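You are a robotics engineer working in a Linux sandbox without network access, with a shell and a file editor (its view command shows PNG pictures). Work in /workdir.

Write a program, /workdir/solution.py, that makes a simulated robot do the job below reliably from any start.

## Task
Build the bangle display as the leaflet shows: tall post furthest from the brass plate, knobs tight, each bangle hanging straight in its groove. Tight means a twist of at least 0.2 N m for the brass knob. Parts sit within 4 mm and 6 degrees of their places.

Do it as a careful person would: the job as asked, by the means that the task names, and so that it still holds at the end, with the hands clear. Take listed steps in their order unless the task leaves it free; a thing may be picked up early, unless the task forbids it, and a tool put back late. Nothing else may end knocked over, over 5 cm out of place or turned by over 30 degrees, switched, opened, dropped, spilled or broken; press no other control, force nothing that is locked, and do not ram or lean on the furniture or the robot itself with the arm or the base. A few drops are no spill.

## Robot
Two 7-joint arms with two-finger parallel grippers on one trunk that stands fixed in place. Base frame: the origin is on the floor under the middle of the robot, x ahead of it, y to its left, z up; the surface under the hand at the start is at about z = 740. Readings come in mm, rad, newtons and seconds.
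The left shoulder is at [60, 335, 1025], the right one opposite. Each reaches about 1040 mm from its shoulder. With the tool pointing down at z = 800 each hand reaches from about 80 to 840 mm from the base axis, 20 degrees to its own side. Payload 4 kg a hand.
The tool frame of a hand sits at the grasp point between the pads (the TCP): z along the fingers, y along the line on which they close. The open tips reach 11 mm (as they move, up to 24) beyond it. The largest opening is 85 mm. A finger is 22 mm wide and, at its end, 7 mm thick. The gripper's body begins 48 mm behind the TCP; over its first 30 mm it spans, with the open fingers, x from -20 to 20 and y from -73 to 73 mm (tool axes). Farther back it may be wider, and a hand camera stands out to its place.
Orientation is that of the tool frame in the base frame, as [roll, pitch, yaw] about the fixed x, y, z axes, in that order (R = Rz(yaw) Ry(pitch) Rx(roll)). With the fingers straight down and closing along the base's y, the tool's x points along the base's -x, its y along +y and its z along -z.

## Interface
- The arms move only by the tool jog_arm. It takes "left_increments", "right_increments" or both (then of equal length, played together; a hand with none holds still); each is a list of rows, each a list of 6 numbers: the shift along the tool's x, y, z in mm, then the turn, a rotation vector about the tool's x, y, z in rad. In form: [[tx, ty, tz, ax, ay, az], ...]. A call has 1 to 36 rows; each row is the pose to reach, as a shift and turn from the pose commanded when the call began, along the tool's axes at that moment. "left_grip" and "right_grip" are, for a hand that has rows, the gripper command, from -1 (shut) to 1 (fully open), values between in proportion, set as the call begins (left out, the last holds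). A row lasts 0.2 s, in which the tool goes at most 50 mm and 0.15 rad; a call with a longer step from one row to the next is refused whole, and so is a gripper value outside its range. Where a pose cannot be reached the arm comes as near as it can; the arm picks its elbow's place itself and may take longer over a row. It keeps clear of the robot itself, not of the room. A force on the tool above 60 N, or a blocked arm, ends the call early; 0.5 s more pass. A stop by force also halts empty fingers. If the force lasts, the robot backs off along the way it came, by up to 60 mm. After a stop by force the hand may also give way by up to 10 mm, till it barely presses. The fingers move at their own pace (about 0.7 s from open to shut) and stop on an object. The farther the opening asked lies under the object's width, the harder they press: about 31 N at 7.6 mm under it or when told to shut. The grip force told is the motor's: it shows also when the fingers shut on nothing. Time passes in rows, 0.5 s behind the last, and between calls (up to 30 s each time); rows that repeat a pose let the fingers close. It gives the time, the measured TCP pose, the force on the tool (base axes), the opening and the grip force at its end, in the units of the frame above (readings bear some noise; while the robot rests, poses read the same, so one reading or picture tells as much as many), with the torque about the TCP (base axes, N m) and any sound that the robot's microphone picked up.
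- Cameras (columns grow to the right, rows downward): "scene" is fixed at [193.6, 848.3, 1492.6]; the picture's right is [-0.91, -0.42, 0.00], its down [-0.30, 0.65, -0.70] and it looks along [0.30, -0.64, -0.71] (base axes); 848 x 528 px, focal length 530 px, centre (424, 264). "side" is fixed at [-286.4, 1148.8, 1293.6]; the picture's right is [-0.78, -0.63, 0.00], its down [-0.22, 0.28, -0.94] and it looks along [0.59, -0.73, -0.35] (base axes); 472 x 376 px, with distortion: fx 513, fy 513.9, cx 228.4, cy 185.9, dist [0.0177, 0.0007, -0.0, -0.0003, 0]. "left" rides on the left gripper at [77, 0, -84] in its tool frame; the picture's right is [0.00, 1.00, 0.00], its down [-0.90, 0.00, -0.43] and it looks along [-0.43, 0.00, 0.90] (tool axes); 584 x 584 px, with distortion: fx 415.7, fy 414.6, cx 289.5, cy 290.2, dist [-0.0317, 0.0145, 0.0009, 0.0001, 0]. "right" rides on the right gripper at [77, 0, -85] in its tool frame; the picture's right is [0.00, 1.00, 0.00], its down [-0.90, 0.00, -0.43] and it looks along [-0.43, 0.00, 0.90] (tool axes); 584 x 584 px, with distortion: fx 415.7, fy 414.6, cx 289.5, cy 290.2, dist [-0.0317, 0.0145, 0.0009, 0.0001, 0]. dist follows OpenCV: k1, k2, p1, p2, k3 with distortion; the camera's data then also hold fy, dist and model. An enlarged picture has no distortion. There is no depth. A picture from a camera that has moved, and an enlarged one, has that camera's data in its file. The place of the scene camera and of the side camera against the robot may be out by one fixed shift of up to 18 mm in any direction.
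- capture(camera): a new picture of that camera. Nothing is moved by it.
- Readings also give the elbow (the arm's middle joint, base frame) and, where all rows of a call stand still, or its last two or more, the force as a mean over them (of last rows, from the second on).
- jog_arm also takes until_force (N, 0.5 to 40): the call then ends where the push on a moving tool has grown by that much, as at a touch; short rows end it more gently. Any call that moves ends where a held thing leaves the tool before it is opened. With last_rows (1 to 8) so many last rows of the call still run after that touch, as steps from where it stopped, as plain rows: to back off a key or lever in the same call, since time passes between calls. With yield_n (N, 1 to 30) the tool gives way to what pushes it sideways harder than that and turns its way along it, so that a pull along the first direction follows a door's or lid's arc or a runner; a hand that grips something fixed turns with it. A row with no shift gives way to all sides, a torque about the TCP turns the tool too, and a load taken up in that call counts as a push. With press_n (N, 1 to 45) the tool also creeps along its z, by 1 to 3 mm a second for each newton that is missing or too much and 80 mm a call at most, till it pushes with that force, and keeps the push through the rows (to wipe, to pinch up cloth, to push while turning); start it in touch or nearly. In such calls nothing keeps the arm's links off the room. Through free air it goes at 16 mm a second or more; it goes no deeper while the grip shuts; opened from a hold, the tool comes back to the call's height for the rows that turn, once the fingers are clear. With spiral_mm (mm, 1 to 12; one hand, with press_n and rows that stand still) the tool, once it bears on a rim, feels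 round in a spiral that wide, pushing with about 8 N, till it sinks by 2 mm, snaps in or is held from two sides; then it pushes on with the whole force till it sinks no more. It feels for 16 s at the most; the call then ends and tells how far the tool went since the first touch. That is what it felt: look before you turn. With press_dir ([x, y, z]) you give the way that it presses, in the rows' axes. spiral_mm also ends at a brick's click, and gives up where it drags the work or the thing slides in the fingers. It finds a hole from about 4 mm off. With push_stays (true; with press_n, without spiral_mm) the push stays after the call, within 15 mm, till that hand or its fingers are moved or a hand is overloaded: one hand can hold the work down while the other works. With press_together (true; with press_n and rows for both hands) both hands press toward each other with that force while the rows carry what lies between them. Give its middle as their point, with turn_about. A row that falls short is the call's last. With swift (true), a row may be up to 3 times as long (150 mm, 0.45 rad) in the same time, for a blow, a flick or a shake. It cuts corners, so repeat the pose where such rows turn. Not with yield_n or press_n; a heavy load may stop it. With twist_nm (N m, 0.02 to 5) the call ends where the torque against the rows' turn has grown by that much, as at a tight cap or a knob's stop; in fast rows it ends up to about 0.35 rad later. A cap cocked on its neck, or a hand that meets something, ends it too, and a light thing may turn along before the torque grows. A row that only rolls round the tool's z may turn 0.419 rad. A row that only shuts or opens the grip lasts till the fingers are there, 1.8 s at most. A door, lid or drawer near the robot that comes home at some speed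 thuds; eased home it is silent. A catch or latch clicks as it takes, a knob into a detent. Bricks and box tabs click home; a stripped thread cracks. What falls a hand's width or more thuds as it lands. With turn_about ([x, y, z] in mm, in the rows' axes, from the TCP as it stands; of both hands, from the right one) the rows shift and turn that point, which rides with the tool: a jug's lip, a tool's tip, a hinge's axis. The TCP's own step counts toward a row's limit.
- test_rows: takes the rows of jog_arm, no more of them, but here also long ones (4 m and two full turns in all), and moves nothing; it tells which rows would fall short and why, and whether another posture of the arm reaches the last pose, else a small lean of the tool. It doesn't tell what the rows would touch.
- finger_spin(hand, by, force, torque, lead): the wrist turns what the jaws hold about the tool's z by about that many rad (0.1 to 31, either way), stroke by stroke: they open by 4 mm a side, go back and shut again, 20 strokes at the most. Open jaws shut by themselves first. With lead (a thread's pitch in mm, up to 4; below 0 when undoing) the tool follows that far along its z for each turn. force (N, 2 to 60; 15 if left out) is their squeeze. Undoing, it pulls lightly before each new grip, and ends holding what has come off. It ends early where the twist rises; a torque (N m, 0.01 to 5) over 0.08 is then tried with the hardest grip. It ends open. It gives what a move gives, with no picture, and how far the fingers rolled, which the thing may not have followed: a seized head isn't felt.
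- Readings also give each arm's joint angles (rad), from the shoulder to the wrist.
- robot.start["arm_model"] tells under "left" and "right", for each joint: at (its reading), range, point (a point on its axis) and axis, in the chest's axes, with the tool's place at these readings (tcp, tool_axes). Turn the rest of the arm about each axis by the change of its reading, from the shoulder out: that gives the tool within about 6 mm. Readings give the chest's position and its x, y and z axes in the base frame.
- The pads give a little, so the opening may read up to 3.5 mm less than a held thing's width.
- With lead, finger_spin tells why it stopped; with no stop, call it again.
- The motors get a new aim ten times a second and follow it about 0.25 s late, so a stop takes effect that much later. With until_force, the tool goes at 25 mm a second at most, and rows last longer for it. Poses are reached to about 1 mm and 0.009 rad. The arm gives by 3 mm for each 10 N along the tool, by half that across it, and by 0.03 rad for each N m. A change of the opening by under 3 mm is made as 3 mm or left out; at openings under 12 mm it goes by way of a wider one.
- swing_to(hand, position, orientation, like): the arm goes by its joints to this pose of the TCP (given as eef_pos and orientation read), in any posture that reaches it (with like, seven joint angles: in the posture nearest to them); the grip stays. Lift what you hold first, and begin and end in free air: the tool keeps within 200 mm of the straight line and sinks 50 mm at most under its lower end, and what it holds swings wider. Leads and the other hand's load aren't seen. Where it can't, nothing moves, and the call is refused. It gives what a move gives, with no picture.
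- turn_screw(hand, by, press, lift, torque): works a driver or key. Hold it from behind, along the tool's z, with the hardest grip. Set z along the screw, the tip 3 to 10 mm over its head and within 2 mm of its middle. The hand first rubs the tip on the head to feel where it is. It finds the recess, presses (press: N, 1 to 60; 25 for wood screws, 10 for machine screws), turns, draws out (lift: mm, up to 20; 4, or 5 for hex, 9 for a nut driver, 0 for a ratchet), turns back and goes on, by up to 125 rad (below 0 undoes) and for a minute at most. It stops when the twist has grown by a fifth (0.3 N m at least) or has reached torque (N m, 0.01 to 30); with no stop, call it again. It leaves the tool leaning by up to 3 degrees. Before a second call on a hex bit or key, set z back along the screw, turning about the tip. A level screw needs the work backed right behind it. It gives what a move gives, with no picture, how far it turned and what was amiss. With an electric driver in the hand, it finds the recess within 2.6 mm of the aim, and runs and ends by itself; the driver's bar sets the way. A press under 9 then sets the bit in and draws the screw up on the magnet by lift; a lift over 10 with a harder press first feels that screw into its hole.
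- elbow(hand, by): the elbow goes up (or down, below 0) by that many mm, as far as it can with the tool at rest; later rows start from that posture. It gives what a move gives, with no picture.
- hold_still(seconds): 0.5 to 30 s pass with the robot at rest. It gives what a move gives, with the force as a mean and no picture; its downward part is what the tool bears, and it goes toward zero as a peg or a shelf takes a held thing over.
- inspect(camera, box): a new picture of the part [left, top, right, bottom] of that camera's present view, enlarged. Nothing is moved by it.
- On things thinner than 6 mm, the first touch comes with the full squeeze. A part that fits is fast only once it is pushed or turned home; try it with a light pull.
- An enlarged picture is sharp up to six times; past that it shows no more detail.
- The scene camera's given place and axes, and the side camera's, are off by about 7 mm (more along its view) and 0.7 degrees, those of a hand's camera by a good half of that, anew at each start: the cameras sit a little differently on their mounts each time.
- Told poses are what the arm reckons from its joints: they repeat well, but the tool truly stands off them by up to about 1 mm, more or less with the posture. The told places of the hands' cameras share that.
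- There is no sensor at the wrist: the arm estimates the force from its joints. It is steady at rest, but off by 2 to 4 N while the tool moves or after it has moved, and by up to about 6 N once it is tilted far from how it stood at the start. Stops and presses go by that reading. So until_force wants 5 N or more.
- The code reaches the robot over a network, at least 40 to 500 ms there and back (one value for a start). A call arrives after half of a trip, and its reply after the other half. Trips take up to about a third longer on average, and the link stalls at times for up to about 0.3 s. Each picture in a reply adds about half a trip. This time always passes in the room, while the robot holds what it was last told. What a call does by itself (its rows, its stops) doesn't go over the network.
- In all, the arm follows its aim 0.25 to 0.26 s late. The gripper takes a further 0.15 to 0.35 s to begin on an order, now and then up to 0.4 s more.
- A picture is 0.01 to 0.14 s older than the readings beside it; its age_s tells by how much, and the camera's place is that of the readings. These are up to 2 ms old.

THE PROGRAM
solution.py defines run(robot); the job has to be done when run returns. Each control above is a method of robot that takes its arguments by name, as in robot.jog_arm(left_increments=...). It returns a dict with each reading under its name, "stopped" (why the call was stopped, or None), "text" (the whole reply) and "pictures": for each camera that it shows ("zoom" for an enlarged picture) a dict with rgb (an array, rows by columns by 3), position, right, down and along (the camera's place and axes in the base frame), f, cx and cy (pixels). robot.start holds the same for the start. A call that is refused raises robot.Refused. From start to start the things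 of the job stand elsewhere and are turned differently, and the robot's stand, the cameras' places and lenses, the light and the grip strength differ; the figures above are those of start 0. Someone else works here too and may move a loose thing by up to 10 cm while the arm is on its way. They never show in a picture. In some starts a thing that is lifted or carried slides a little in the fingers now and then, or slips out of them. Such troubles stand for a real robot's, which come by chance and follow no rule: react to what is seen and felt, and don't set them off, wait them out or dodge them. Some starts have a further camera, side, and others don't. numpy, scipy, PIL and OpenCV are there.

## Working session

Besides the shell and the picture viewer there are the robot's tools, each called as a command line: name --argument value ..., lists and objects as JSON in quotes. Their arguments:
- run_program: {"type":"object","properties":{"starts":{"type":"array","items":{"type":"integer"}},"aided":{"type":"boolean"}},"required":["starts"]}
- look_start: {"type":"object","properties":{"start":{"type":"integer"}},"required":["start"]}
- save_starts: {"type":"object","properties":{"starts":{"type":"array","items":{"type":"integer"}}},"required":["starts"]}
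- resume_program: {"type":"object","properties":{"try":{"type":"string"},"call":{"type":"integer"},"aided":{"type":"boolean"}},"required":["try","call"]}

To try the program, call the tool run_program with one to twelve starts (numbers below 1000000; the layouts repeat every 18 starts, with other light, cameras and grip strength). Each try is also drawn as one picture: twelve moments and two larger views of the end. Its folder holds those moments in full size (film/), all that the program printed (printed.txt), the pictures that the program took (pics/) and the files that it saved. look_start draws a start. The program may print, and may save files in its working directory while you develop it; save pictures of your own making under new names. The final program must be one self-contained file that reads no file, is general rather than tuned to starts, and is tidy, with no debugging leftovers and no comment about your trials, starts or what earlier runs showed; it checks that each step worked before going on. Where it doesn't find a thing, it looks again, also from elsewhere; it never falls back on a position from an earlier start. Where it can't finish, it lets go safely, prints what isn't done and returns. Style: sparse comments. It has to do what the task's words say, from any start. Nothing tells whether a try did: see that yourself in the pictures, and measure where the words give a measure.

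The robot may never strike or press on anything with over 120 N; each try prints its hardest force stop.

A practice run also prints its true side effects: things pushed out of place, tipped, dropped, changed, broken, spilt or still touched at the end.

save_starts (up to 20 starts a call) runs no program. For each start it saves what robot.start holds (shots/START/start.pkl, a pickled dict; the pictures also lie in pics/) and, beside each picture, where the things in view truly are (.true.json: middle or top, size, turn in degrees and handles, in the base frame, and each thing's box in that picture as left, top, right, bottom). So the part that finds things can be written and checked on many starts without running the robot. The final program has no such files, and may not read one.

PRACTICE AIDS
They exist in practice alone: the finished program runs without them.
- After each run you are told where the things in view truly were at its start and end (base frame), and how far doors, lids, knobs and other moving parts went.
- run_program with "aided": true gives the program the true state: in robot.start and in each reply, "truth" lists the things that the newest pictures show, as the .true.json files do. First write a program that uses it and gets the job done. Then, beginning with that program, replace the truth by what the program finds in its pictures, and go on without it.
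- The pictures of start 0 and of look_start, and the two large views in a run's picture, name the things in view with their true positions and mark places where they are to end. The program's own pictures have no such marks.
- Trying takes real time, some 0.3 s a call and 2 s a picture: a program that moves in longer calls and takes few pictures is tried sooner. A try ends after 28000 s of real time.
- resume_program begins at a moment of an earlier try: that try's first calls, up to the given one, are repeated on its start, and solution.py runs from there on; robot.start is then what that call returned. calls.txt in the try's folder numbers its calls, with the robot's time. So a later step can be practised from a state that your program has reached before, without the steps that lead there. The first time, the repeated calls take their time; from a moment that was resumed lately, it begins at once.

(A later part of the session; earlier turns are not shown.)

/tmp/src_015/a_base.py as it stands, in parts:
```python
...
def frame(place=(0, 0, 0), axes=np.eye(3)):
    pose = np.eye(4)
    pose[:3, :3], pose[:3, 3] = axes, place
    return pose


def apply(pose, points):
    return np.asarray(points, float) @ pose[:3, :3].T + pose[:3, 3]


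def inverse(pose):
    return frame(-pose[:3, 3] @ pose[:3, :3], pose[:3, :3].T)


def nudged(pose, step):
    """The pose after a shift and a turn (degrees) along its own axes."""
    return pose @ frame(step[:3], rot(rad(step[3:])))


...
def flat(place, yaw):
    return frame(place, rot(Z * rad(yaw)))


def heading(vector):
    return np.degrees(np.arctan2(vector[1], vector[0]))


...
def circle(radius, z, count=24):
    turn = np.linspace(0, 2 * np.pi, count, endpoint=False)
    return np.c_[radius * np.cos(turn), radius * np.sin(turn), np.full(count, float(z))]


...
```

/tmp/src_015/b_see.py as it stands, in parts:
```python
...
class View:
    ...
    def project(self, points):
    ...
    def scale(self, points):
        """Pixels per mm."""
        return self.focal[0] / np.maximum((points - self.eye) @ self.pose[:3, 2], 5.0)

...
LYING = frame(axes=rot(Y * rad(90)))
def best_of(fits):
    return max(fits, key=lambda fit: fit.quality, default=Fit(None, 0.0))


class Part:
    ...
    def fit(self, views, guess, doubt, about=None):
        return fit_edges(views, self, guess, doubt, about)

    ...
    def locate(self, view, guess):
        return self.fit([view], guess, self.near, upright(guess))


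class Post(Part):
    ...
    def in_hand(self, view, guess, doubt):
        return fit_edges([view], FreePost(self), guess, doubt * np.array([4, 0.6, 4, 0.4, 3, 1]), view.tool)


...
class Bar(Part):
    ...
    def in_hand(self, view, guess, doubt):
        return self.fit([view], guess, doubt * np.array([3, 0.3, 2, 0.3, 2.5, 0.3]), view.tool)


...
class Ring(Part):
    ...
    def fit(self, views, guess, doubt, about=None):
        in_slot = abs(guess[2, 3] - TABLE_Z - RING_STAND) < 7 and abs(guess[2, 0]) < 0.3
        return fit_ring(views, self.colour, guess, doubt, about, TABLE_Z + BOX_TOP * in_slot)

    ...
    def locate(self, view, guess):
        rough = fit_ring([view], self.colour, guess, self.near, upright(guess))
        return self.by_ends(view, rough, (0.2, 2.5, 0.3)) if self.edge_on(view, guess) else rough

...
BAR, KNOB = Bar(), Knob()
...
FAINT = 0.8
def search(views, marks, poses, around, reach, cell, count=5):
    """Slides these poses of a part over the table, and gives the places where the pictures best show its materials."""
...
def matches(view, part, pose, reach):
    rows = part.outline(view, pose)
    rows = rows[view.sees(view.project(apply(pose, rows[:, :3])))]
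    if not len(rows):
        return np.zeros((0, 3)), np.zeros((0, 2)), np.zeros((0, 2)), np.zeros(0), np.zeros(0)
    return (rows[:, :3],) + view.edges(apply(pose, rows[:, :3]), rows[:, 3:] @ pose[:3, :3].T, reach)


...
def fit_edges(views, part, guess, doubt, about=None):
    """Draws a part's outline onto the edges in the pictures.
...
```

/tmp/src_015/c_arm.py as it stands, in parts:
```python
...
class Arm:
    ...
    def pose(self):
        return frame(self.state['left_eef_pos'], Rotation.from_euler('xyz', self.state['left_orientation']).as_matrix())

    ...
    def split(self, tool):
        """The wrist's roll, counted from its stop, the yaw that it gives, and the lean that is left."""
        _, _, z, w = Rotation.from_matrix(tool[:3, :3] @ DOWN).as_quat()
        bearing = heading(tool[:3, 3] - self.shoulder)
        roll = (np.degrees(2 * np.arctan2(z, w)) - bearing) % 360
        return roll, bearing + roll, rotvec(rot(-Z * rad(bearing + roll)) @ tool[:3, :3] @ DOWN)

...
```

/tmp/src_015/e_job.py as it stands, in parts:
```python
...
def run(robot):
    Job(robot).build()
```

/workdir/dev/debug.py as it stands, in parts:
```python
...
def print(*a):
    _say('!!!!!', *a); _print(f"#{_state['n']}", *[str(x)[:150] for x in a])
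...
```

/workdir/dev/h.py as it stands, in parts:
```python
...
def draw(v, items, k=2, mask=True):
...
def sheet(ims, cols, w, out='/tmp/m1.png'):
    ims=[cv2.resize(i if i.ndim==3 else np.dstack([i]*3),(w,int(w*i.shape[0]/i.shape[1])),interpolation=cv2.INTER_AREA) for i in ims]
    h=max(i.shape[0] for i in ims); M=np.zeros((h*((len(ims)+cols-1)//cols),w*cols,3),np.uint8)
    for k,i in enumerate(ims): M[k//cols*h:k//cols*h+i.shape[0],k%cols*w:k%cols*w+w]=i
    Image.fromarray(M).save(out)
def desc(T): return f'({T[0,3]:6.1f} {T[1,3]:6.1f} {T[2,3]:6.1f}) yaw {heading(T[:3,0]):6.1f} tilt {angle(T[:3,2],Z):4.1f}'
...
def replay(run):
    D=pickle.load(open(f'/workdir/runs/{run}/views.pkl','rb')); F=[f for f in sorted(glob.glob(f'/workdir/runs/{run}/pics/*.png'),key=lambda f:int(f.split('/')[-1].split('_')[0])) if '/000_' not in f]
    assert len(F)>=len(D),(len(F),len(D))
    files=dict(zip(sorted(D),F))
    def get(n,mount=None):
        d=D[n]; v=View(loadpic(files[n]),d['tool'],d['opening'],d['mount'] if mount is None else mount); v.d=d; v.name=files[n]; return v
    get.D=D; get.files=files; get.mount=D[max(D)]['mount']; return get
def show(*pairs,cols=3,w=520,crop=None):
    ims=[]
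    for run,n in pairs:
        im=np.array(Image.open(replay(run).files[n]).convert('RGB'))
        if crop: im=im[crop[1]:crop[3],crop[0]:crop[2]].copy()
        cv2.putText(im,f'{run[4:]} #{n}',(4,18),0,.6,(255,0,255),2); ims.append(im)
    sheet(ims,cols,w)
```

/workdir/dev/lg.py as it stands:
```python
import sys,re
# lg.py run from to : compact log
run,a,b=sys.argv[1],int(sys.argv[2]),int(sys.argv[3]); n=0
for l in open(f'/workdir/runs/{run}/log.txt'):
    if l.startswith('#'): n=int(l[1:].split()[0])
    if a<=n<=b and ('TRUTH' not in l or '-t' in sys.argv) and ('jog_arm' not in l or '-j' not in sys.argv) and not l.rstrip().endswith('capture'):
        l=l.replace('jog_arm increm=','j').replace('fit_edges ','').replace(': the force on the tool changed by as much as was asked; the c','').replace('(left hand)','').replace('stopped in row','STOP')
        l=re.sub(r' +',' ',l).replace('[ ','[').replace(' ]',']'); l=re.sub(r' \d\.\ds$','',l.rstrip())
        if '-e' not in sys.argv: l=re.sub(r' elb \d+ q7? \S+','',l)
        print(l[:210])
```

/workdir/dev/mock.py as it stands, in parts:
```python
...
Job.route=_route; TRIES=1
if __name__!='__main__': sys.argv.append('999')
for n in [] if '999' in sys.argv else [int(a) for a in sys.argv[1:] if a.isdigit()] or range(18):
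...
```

View /tmp/m1.png

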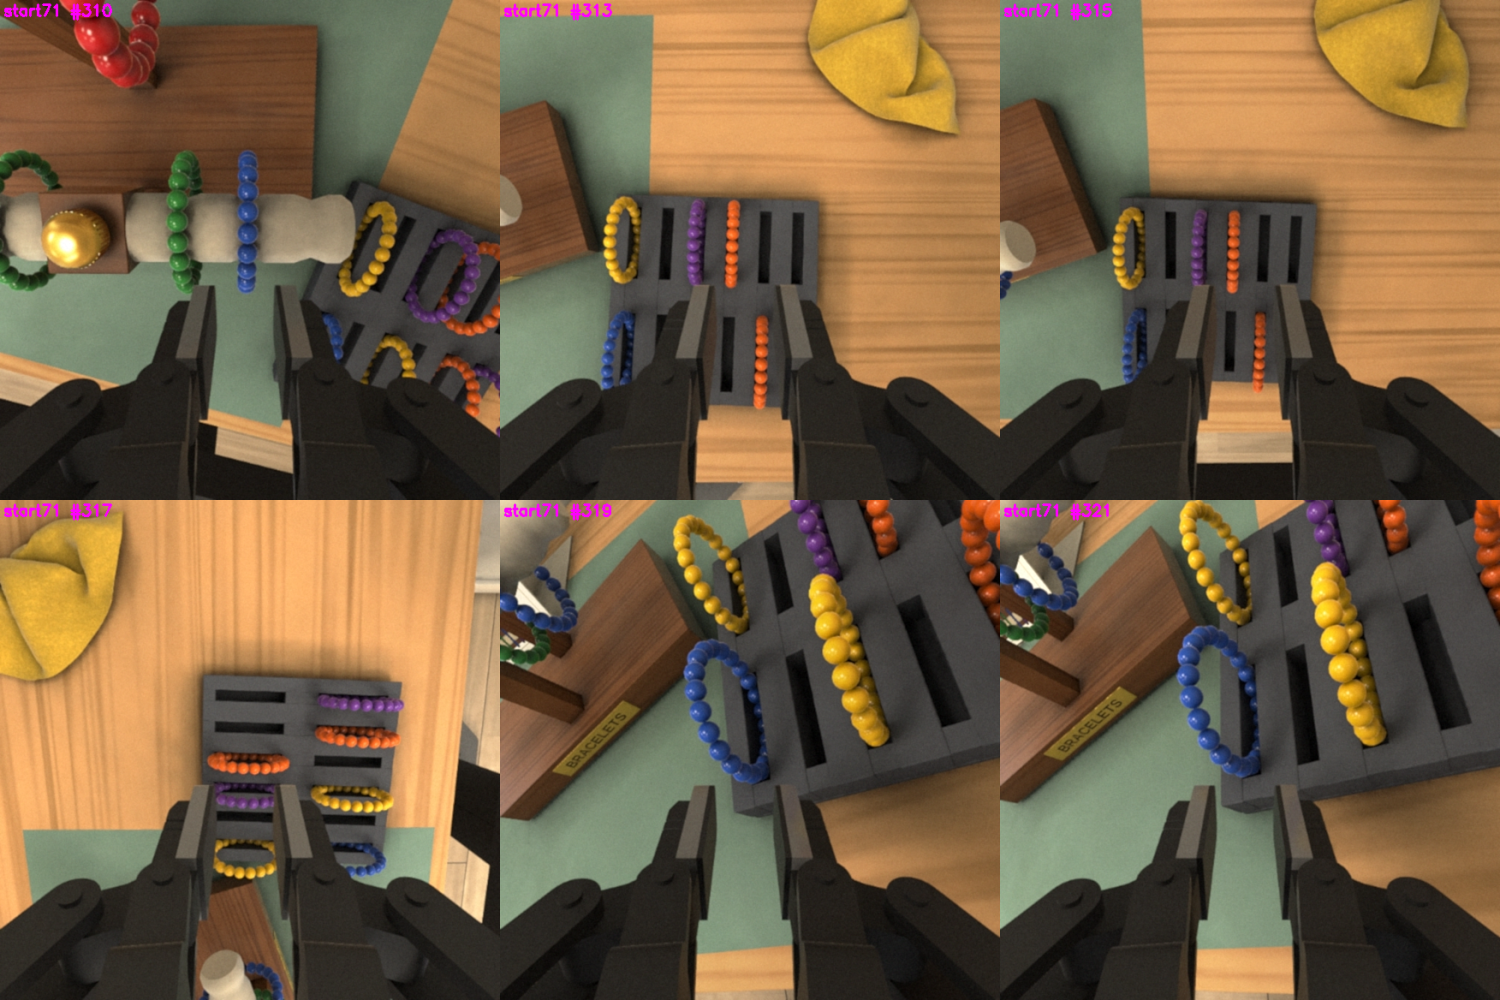

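```bash
cd /workdir/dev
cat > kz.py <<'EOF'
from h import *
import sys
# crops round brass blobs near a place
def crops(run, ns, place, half=32):
    g=replay(run); out=[]
    for n in ns:
        if n not in g.D: continue
        v=g(n); u=v.project(np.array([place]))[0]; s=v.scale(np.array(place,float)); r=int(half*s)
        im=cv2.getRectSubPix(v.rgb,(2*r,2*r),tuple(map(float,u))).clip(0,255).astype(np.uint8)
        im=cv2.resize(im,(300,300),interpolation=cv2.INTER_CUBIC); cv2.putText(im,f'{run[-2:]} #{n} {s:.1f}',(4,18),0,.6,(255,0,255),2); out.append(im)
    return out
if __name__=='__main__':
    ims=crops('015_start51',(200,202,205,210,213),(485,346,752))+crops('015_start53',(148,150,152,231,234),(495,240,752))+crops('015_start57',(186,188,190,193,211),(500,432,757))
    sheet(ims,5,300)
EOF
python3 kz.py; grep -h "NOTE knob\|AIM knob" ../runs/015_start5[137]/log.txt | cut -c1-200 | awk 'NR%3==0' | head -40
```

```text
    NOTE knob  [449.8 478. ] 0.66 0.65 | (419.6 400.3 770.3) yaw 0.0 tilt 0.0 | (463.4 395.8 770.5) yaw 0.0 tilt 0.0 0.1s
    NOTE knob stray [488.4 339. ] 0.54 0.52 0.50 0.47 0.46 0.45 | (482.5 345.9 748.5) yaw 133.8 tilt 105.1* 0.8s
    AIM knob (482.4 345.6 748.5) yaw 136.1 tilt 103.2 grip 4 tool [478.2 349.5 759.7] [ 3.9 -3.6 -8.5]
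    AIM knob (490.9 331.0 750.5) yaw -90.0 tilt 116.3 grip 2 tool [491.  343.7 760.5] [-0.  -4.4 -9. ]
    NOTE knob  [502.1 355.2] 0.57 0.55 | (523.6 361.0 770.0) yaw 0.0 tilt 0.0 | (484.7 347.0 770.0) yaw 0.0 tilt 0.0 0.0s
    NOTE knob  [412.4 504.8] 0.78 0.70 | (481.9 349.3 770.4) yaw 0.0 tilt 0.0 | (524.2 360.8 770.3) yaw 0.0 tilt 0.0 0.1s
    AIM knob (524.1 361.9 783.1) yaw -6.2 tilt 176.3 grip 4 tool [517.3 355.7 791.6] [ 5.1  4.5 -7.4]
    NOTE knob stray [495.  239.4] 0.59 0.58 0.55 0.55 0.54 0.54 | (491.1 243.8 742.7) yaw -45.7 tilt 57.1* 0.7s
    AIM knob (499.2 233.1 746.3) yaw -167.1 tilt 57.7 grip 0 tool [487.4 251.7 760.2] [ 4.5 -7.1 -5.3]
    AIM knob (494.5 236.9 740.9) yaw 46.7 tilt 22.9 grip 0 tool [494.8 244.7 765.4] [ 1.  -2.7 -9.6]
    NOTE knob  [501.9 358.6] 0.63 0.56 | (480.8 356.7 769.9) yaw 0.0 tilt 0.0 | (528.8 358.4 770.0) yaw 0.0 tilt 0.0 0.0s
    NOTE knob stray [524.3 360.8] 0.59 0.58 0.57 0.56 0.55 0.55 | (522.9 365.4 771.9) yaw -45.3 tilt 79.1* 0.8s
    AIM knob (524.7 360.8 783.3) yaw 134.4 tilt 177.0 grip 4 tool [516.8 366.3 791.3] [ 5.9 -3.9 -7. ]
    AIM knob (500.5 433.0 761.4) yaw 2.6 tilt 161.6 grip 4 tool [491.9 437.4 769.4] [ 6.3 -3.6 -6.9]
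    NOTE knob stray [500.6 430.4] 0.63 0.62 0.62 0.60 0.58 0.58 | (497.5 437.1 749.7) yaw -43.4 tilt 56.2* 0.8s
    AIM knob (500.4 425.2 754.1) yaw 135.4 tilt 56.1 grip 0 tool [494.6 445.6 768.8] [ 3.2 -7.6 -5.7]
    AIM knob (505.0 428.9 749.5) yaw 134.7 tilt 48.7 grip 0 tool [489.2 440.4 766.7] [ 6.1 -4.4 -6.6]
    AIM knob (500.0 432.1 758.3) yaw -180.0 tilt 177.7 grip 4 tool [492.1 437.  766.7] [ 5.8 -3.5 -7.3]
    AIM knob (500.1 432.3 762.6) yaw -72.1 tilt 166.8 grip 4 tool [490.1 431.3 770.3] [ 7.4  0.2 -6.7]
    AIM knob (502.5 432.8 761.5) yaw -141.9 tilt 153.6 grip 4 tool [497.7 438.2 771.7] [ 3.1 -4.2 -8.5]
    NOTE knob stray [495.6 433.4] 0.70 0.68 0.68 0.64 0.62 0.62 | (490.0 430.8 752.6) yaw 40.6 tilt 82.6* 0.8s
```

View /tmp/m1.png

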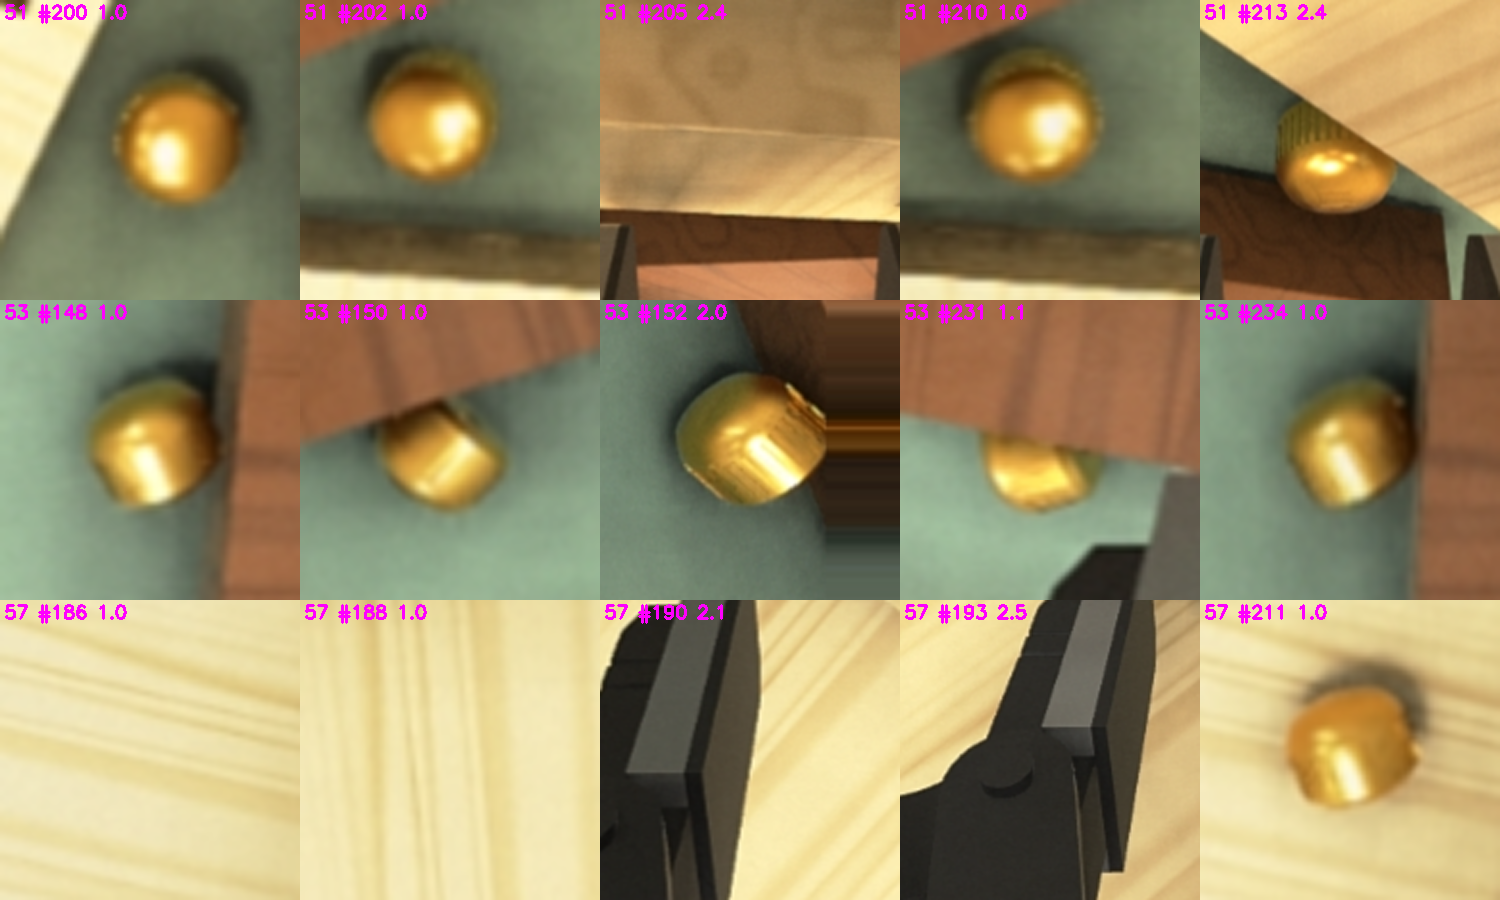

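```bash
cd /workdir/dev; cat > t19.py <<'EOF'
from kz import *
g=replay('015_start57'); ns=[n for n in g.D if 212<n<260]
print([(n, round(float(g(n).scale(np.array([500,432,757.]))),1)) for n in ns])
ims=crops('015_start57',[n for n in ns if g(n).scale(np.array([500,432,757.]))>1.6][:8],(500,432,757),half=24)
sheet(ims,4,380)
EOF
python3 t19.py
```

```text
[(213, 1.0), (215, 2.5), (218, 2.5), (220, 2.5), (228, 1.0), (230, 1.0), (233, 2.5), (235, 2.5), (239, 2.5), (242, 1.0), (244, 1.0), (246, 2.5), (248, 2.5), (256, 1.0), (258, 1.0)]
```

View /tmp/m1.png

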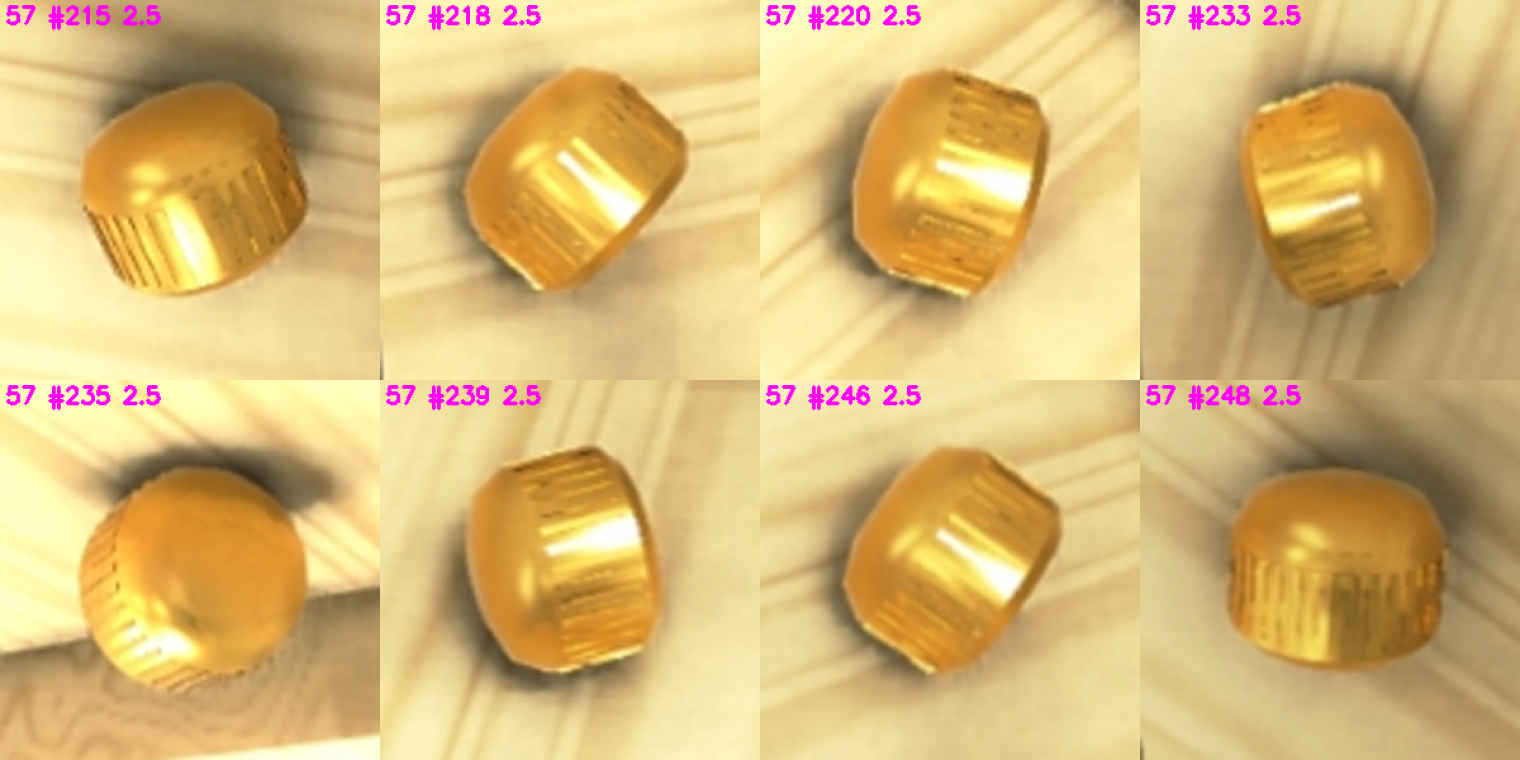

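```bash
cd /workdir/dev; cat > t20.py <<'EOF'
from kz import *
g=replay('015_start57')
class K(Knob):
    def __init__(s,p):
        r0,z1,R,z2,r3,z3,r4,z4,z5=p
        s.hulls=[np.vstack([circle(r,z,48) for r,z in ((r0,0),(R,z1),(R,z2),(r3,z3),(r4,z4),(0.5,z5))])]
p=np.array([11.5,1.5,13.1,13,10,18,5,20.7,21.5])
groups=[[215,218,220],[233,235,239],[246,248]]
V=[[g(n) for n in gr] for gr in groups]
poses=[]
for vs in V:
    k=K(p); c=np.array([500,432,759.])
    fits=[fit_edges(vs,k,flat(c,y)@LYING@frame(-Z*10),(2,2,2,8,8,.01),flat(c,y)@LYING) for y in range(0,360,15)]
    f=best_of(fits); print(desc(f.pose), heading(f.pose[:3,2]), np.sort([x.quality for x in fits])[::-1][:8]); poses.append(f.pose)
x=np.r_[p,np.zeros(15)]
def posed(x,i): return nudged(poses[i],np.r_[x[9+5*i:14+5*i],0])
for it in range(6):
    obs=[(i,v,matches(v,K(x[:9]),posed(x,i),3)) for i,vs in enumerate(V) for v in vs]
    def res(x):
        k=K(x[:9]); out=[]
        for i,v,m in obs:
            P=v.project(apply(posed(x,i),k.hulls[0])); pix,n=m[1],m[2]
            c=P.mean(0); n=n*np.sign(((pix-c)*n).sum(1))[:,None]
            out.append(((P@n.T).max(0)-(pix*n).sum(1))[m[4]>FAINT])
        return np.r_[np.concatenate(out),0.3*(x[:9]-p)]
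    r=least_squares(res,x,loss='cauchy',f_scale=.5); x=r.x; print(x[:9].round(2), np.median(abs(r.fun)))
print([desc(posed(x,i)) for i in range(3)], [apply(posed(x,i),(0,0,7))[2] for i in range(3)])
ims=[]
for i,vs in enumerate(V):
    for v in vs:
        im=draw(v,[(K(x[:9]),posed(x,i))],k=4,mask=False); u=(v.project(apply(posed(x,i),[(0,0,10)]))[0]*4).astype(int); ims.append(im[u[1]-190:u[1]+190,u[0]-190:u[0]+190])
sheet(ims,4,380)
EOF
python3 t20.py
```

```text
( 493.7  426.9  758.9) yaw -148.0 tilt 94.5 34.020155302732405 [0.66 0.6  0.59 0.57 0.49 0.48 0.47 0.47]
( 493.5  427.0  758.6) yaw -148.7 tilt 94.4 32.62198539849132 [0.74 0.74 0.71 0.61 0.54 0.52 0.48 0.46]
( 494.4  426.1  757.5) yaw   35.0 tilt 88.5 39.93571953371596 [0.7  0.69 0.68 0.55 0.51 0.5  0.5  0.48]
[11.57  1.76 13.1  12.   11.03 16.15  5.87 18.85 19.46] 0.41417938796254816
[11.51  1.96 13.13 12.28 11.01 16.47  5.88 18.98 19.49] 0.38615582820312966
[11.15  2.04 13.09 12.41 11.34 16.11  6.96 18.66 19.68] 0.3513063982073277
[11.12  2.13 13.06 12.74 11.15 16.49  7.38 18.65 19.89] 0.36692343555435514
[11.13  2.19 13.11 12.74 10.99 16.73  6.69 18.82 19.9 ] 0.3491660370982004
[11.22  2.1  13.14 12.62 10.81 16.82  6.48 18.77 19.66] 0.3508706490601696
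['( 494.7  426.6  757.7) yaw   41.8 tilt 84.4', '( 494.3  427.5  758.5) yaw  165.6 tilt 90.2', '( 494.9  426.5  757.3) yaw   39.1 tilt 84.1'] [np.float64(758.3540478413437), np.float64(758.4864548722799), np.float64(758.0630165014619)]
```

View /tmp/m1.png

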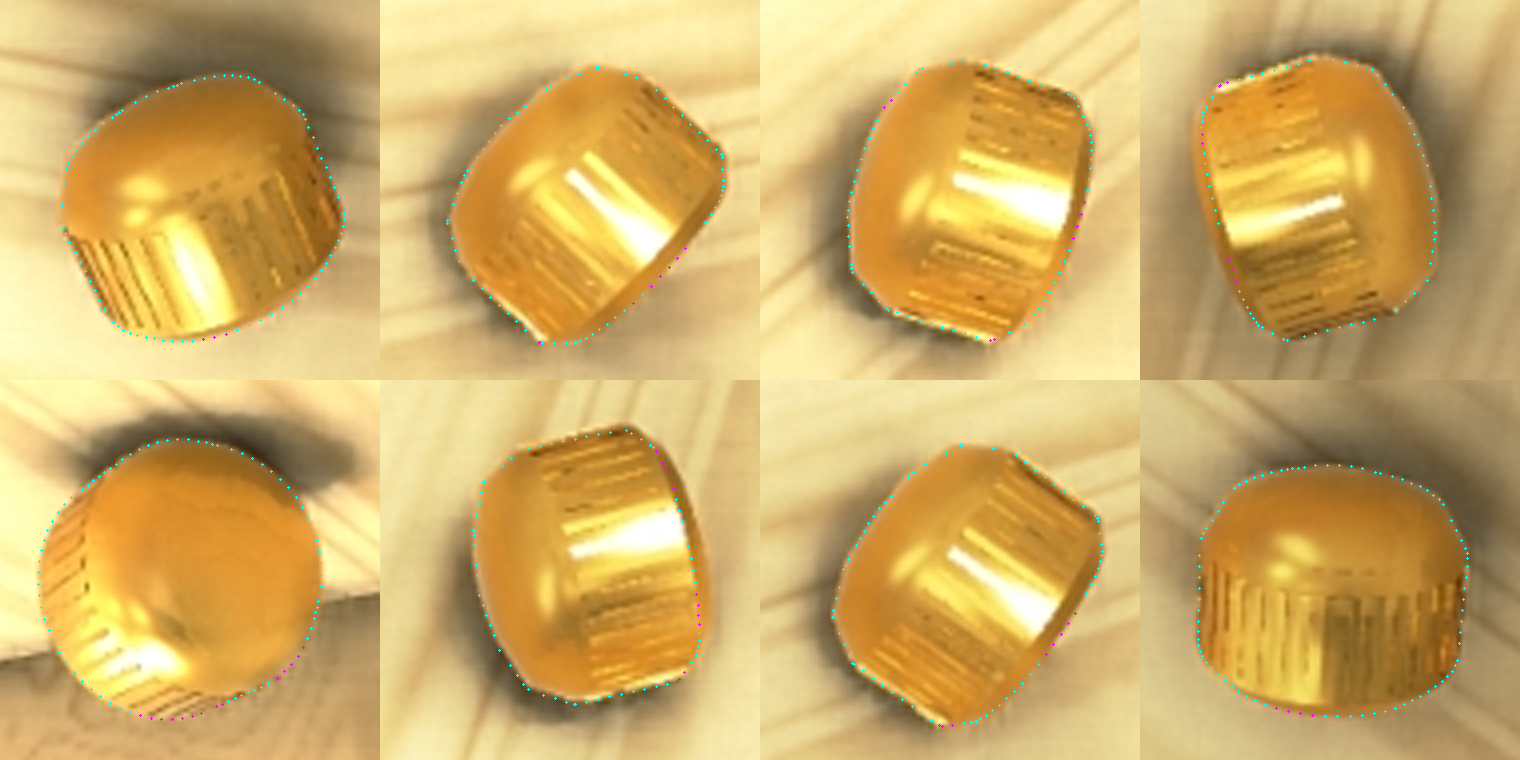

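```bash
cd /workdir/dev; cat > t21.py <<'EOF'
from h import *
import re
class K(Knob):
    def __init__(s,prof): s.hulls=[np.vstack([circle(r,z,32) for r,z in prof])]
models={'old':KNOB,'a':K(((11.3,0),(13.1,1.8),(13.1,13),(11,17.2),(6.5,19.4),(.5,20.2))),
 'b':K(((11.5,0),(13.1,1.5),(13.1,13),(11,17.5),(6.5,19.8),(.5,20.6))),
 'c':K(((11.3,0),(13.1,1.8),(13.1,12.6),(11,16.7),(6.5,19.0),(.5,19.8)))}
rows={k:[] for k in models}
for s in range(60,72):
    g=replay(f'016_start{s}'); L=open(f'/workdir/runs/016_start{s}/log.txt').read().split('\n'); n=0; step=''; seq=[]
    for l in L:
        if l.startswith('#'): n=int(l[1:].split()[0])
        if l.startswith('====='): step=l
        m=re.search(r'fit_edges Knob q (\S+) \((\S+) (\S+) (\S+)\) yaw (\S+)',l)
        if m and 'knob' in step and n in g.D: seq.append((n,np.array([float(m[i]) for i in (2,3,4)]),float(m[5])))
    done=set()
    for n,p,yaw in seq:
        if n in done: continue
        done.add(n); v=g(n); kind=0 if v.d['held'] is None and p[2]<800 else 1 if v.d['held'] is not None else 2
        for name,k in models.items():
            if kind==0: f=k.locate(v,flat((p[0],p[1],770),0)); d=f.pose[:3,3]-p
            elif kind==1: f=k.in_hand(v,v.tool@v.d['held'],1); d=(inverse(v.tool)@f.pose)[:3,3]-(0,0,26)
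            else:
                bar=min((t[2] for t in v.d['things'] if t[0]=='bar'),key=lambda T:np.linalg.norm(T[:3,3]-p)); top=bar@frame((0,0,18)); f=k.fit([v],top,k.play); d=(inverse(top)@f.pose)[:3,3]
            rows[name].append((kind,f.quality,*d))
for name,r in rows.items():
    r=np.array(r)
    for kind in range(3):
        x=r[r[:,0]==kind]; print(name,['rack','hand','seat'][kind],len(x),'q %.2f min %.2f'%(x[:,1].mean(),x[:,1].min()),'mean',x[:,2:].mean(0),'sd',x[:,2:].std(0))
EOF
python3 t21.py
```

```text
old rack 25 q 0.92 min 0.79 mean [-0.11 -0.02 -0.03] sd [0.53 0.07 0.13]
old hand 24 q 0.91 min 0.68 mean [-0.73 -0.16  0.09] sd [1.47 1.01 0.58]
old seat 24 q 0.72 min 0.49 mean [0.01 0.   0.52] sd [0.59 0.35 1.59]
a rack 25 q 0.94 min 0.83 mean [ 0.41  0.   -0.3 ] sd [0.29 0.11 0.08]
a hand 24 q 0.91 min 0.70 mean [ 0.04 -0.13  0.32] sd [1.5  1.02 0.57]
a seat 24 q 0.75 min 0.27 mean [ 0.03  0.06 -0.4 ] sd [0.63 0.36 1.53]
b rack 25 q 0.93 min 0.83 mean [ 0.32  0.01 -0.45] sd [0.38 0.1  0.11]
b hand 24 q 0.89 min 0.61 mean [-0.39 -0.12  0.89] sd [1.5  0.96 0.51]
b seat 24 q 0.76 min 0.48 mean [-0.   -0.01 -0.62] sd [0.64 0.37 1.43]
c rack 25 q 0.94 min 0.82 mean [ 0.42 -0.   -0.04] sd [0.23 0.11 0.07]
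c hand 24 q 0.93 min 0.76 mean [ 0.32 -0.15 -0.26] sd [1.48 1.   0.67]
c seat 24 q 0.74 min 0.25 mean [0.05 0.12 0.11] sd [0.62 0.35 1.58]
```

```bash
cd /workdir/dev; cat >> t21.py <<'EOF'
EOF
cat > t22.py <<'EOF'
from h import *
import re
class K(Knob):
    def __init__(s,prof): s.hulls=[np.vstack([circle(r,z,32) for r,z in prof])]
k=K(((11.3,0),(13.1,1.8),(13.1,12.6),(11,16.7),(6.5,19.0),(.5,19.8))); out=[]
for s in range(60,72):
    g=replay(f'016_start{s}'); L=open(f'/workdir/runs/016_start{s}/log.txt').read().split('\n'); n=0; step=''; seq={}
    for l in L:
        if l.startswith('#'): n=int(l[1:].split()[0])
        if l.startswith('====='): step=l
        m=re.search(r'fit_edges Bar q (\S+) \((\S+) (\S+) (\S+)\) yaw (\S+)',l)
        if m and 'knob' in step and n in g.D and g.D[n]['held'] is None: seq[n]=flat([float(m[i]) for i in (2,3,4)],float(m[5]))
    for n,bar in seq.items():
        v=g(n); top=bar@frame((0,0,18)); f=k.fit([v],top,k.play)
        im=draw(v,[(k,f.pose)],k=3,mask=True); u=(v.project(apply(f.pose,[(0,0,10)]))[0]*3).astype(int); im=im[max(u[1]-190,0):u[1]+190,u[0]-190:u[0]+190].copy()
        cv2.putText(im,f'{s} #{n} q{f.quality:.2f} z{f.pose[2,3]-top[2,3]:.1f}',(4,22),0,.8,(255,0,255),2); out.append((f.quality,im))
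out.sort(key=lambda o:o[0]); sheet([o[1] for o in out[:8]],4,380)
EOF
python3 t22.py
```

```text
(no output)
```

View /tmp/m1.png

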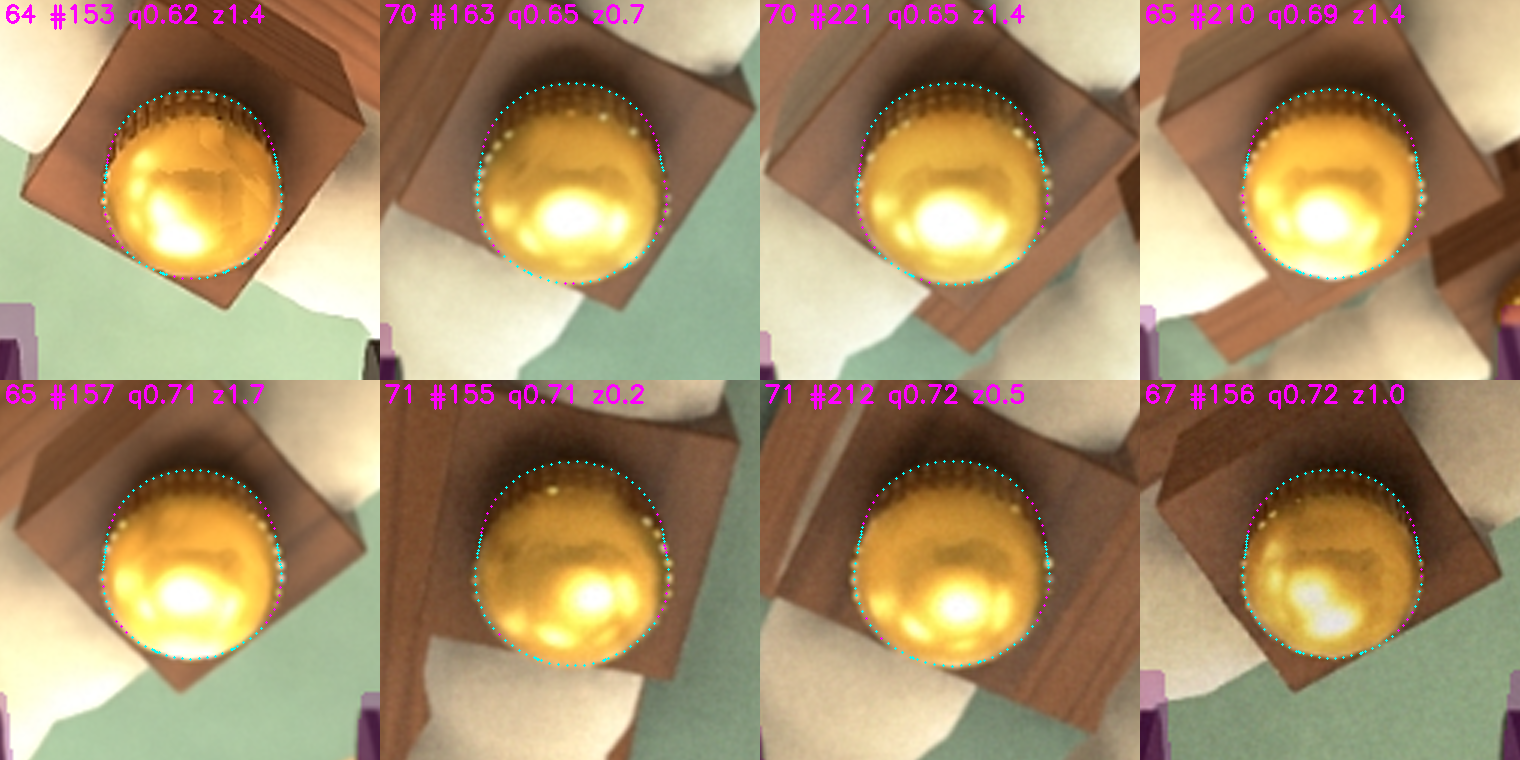

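```bash
cd /workdir/dev; python3 lg.py 016_start64 371 380 -t | cut -c1-150; echo; python3 lg.py 016_start70 389 398 -t | cut -c1-150; echo;  python3 lg.py 016_start63 153 154 -t | cut -c1-150; python3 -c "
from h import *
show(('016_start64',372),('016_start70',390),('016_start65',344),cols=3,w=500)"
```

```text
#371 839.6 j27 -> [544.5 347. 990.4] yaw 162 lean 10 off [-0.4 0.2 0.3] F [0.2 0.3 0.7] o 9.9
 TRUTH purple chunky bangle (548.0, 346.0, 936.0) -108.0 17
 TRUTH yellow chunky bangle (537.0, -33.0, 786.0) -90.0 3
 fit_ring purple q 0.67 (547.5 347.3 936.6) yaw -108.2 tilt 10.5 d [-1.2 -6.8 0.] [-0. -0. 0.]
 Ring q 1.00 (547.5 347.1 936.2) yaw -108.3 tilt 1.5 d [0.2 0.1 -0.7] [0. 0. -0.]
 Ring q 1.00 (547.5 347.1 936.1) yaw -108.2 tilt 10.5 d [0.2 -0. -0.5] [0. -0. -0.]
 Ring q 1.00 (547.5 347.1 936.1) yaw -108.2 tilt 10.5 d [0.2 -0. -0.5] [0. -0. -0.]
 HELD [-7.1 -1. 0.9] [-0. 0. -0.]
 Bar q 0.89 (504.1 193.9 877.2) yaw -108.1 tilt 0.5 d [0. 0.3 -0.] [0. 0.2 0.4]
#373 842.5 j3 -> [550.1 344. 932.7] yaw 162 lean 10 off [-0. 0.2 0.5] F [0.6 1.4 -1.] o 9.9
#374 845.4 j10 until_=8 -> [535.2 299.2 931.9] yaw 162 lean 10 off [-0.3 0.1 -0.1] F [0.2 1.6 -0.7] o 9.9
#375 846.8 j3 -> [535.7 299.3 922.] yaw 162 lean 10 off [0.2 0.2 0.] F [-0.3 -0.6 1.2] o 9.9
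#376 848.4 j1 grip=-0.53 -> [535.7 299.3 922.2] yaw 162 lean 10 off [0.2 0.2 0.2] F [-0.3 -0.6 1.4] o 20.0
#377 850.1 j5 -> [527.3 301.8 971.5] yaw 162 lean 10 off [0.5 0.1 0.4] F [-0.8 0.3 -0.6] o 20.0
 TRUTH purple chunky bangle (540.0, 298.0, 862.0) -108.0 18
 TRUTH purple chunky bangle (469.0, 87.0, 862.0) -108.0 12
 fit_ring purple q 0.75 (538.7 299.8 861.5) yaw -108.0 tilt 0.5 d [-0.3 -0.2 -1.2] [-0. -0.3 0.1]
===== the yellow bangle at the right
#379 854.8 j16 grip=-0.53 -> [493.3 -34.1 879.9] yaw 183 lean 25 off [0.3 0.2 0.6] F [-1.8 -1.4 -0.1] o 20.0
 fit_ring yellow q 0.91 (537.0 -32.0 786.0) yaw 90.2 tilt 2.9 d [1.4 -0.5 0.] [0. 1.5 -1.7]
 Ring q 1.00 (536.8 -31.9 786.1) yaw 90.2 tilt 2.9 d [0.1 0.1 0.1] [-0. 0. -0.]

#389 813.0 j17 -> [410.6 289.3 991.6] yaw 197 lean 0 off [0.5 0.4 0.3] F [-0.7 -0.1 -1.7] o 9.6
 TRUTH purple chunky bangle (411.0, 290.0, 943.0) -73.0 25
 fit_ring purple q 0.77 (409.0 288.1 938.4) yaw -72.8 tilt 0.5 d [1. -2.6 0.] [-0. 0. 0.2]
 Ring q 0.71 (407.0 287.5 939.7) yaw -72.8 tilt 0.5 d [-0. -2.1 1.4] [0. -0. -0.]
 HELD [-4.3 1. -1.2] [-0. 0. -0.2]
 Bar q 1.00 (456.7 138.2 877.6) yaw -72.6 tilt 0.5 d [-0.1 -0.9 0.1] [0. 0.2 0.2]
#391 814.6 j3 -> [413.9 291.4 930.4] yaw 197 lean 0 off [0.9 0.7 -0.1] F [1.7 -1.3 -1.] o 9.6
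#392 817.3 j10 until_=8 -> [427.4 246. 930.6] yaw 197 lean 0 off [0.3 0.1 0.4] F [0. 0.3 -0.9] o 9.6
#393 818.4 j2 -> [427. 246.3 922.5] yaw 197 lean 0 off [-0.1 0.4 0.3] F [1.4 0.1 -1.] o 9.6
#394 819.7 j1 grip=-0.53 -> [427.1 246.2 922.6] yaw 197 lean 0 off [0. 0.3 0.4] F [1.4 0.1 -0.8] o 20.0
#395 821.0 j3 -> [427.9 246.1 972.4] yaw 197 lean 0 off [1. 0.6 0.2] F [1.8 -0.5 -0.3] o 20.0
 TRUTH green chunky bangle (470.0, 97.0, 862.0) -73.0 20
 TRUTH purple chunky bangle (424.0, 245.0, 862.0) -73.0 34
 TRUTH purple chunky bangle (491.0, 33.0, 862.0) -72.0 13
 fit_ring purple q 0.81 (422.9 244.0 861.8) yaw -73.0 tilt 0.6 d [-0. -0.7 -1.5] [-0. -0.9 -0.4]
===== the yellow bangle at the right
#397 824.6 j12 grip=-0.53 -> [537.8 -43.6 887.3] yaw 178 lean 10 off [0. 0.4 -0.1] F [0.8 -0.4 -0.6] o 20.0
 fit_ring yellow q 0.88 (521.5 -42.9 786.0) yaw 87.1 tilt 1.3 d [1. -1.5 0.] [0. 0.7 -1.]
 Ring q 1.00 (520.1 -42.8 786.2) yaw 87.1 tilt 1.3 d [-0.1 1.4 0.2] [-0. 0. -0.]

#153 333.9 j22 -> [548.6 168.7 1036.9] yaw 298 lean 0 off [-0.3 0.3 0.1] F [-0.1 1.6 -0.3] o 26.1
 Knob q 0.68 (549.7 168.0 1010.6) yaw -61.8 tilt 0.1 d [1.2 0.7 -0.4] [-0. -0. -0.]
 Knob q 0.88 (549.0 168.9 1009.6) yaw -61.8 tilt 12.1 d [5.7 0.5 -0.8] [-0. 0. -0.]
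 Knob q 0.79 (550.1 166.9 1010.8) yaw -61.8 tilt 11.9 d [-3.2 0.5 -0.2] [-0. -0. -0.]
 Knob q 0.68 (549.7 168.0 1010.6) yaw -61.8 tilt 0.1 d [1.2 0.7 -0.4] [-0. -0. -0.]
 HELD [-0.1 0.5 1.3] [0. 12. -0.]
 Bar q 0.86 (535.8 194.9 966.6) yaw -104.3 tilt 0.7 d [-0.6 0.8 -0.3] [-0. 0.2 -0.]
```

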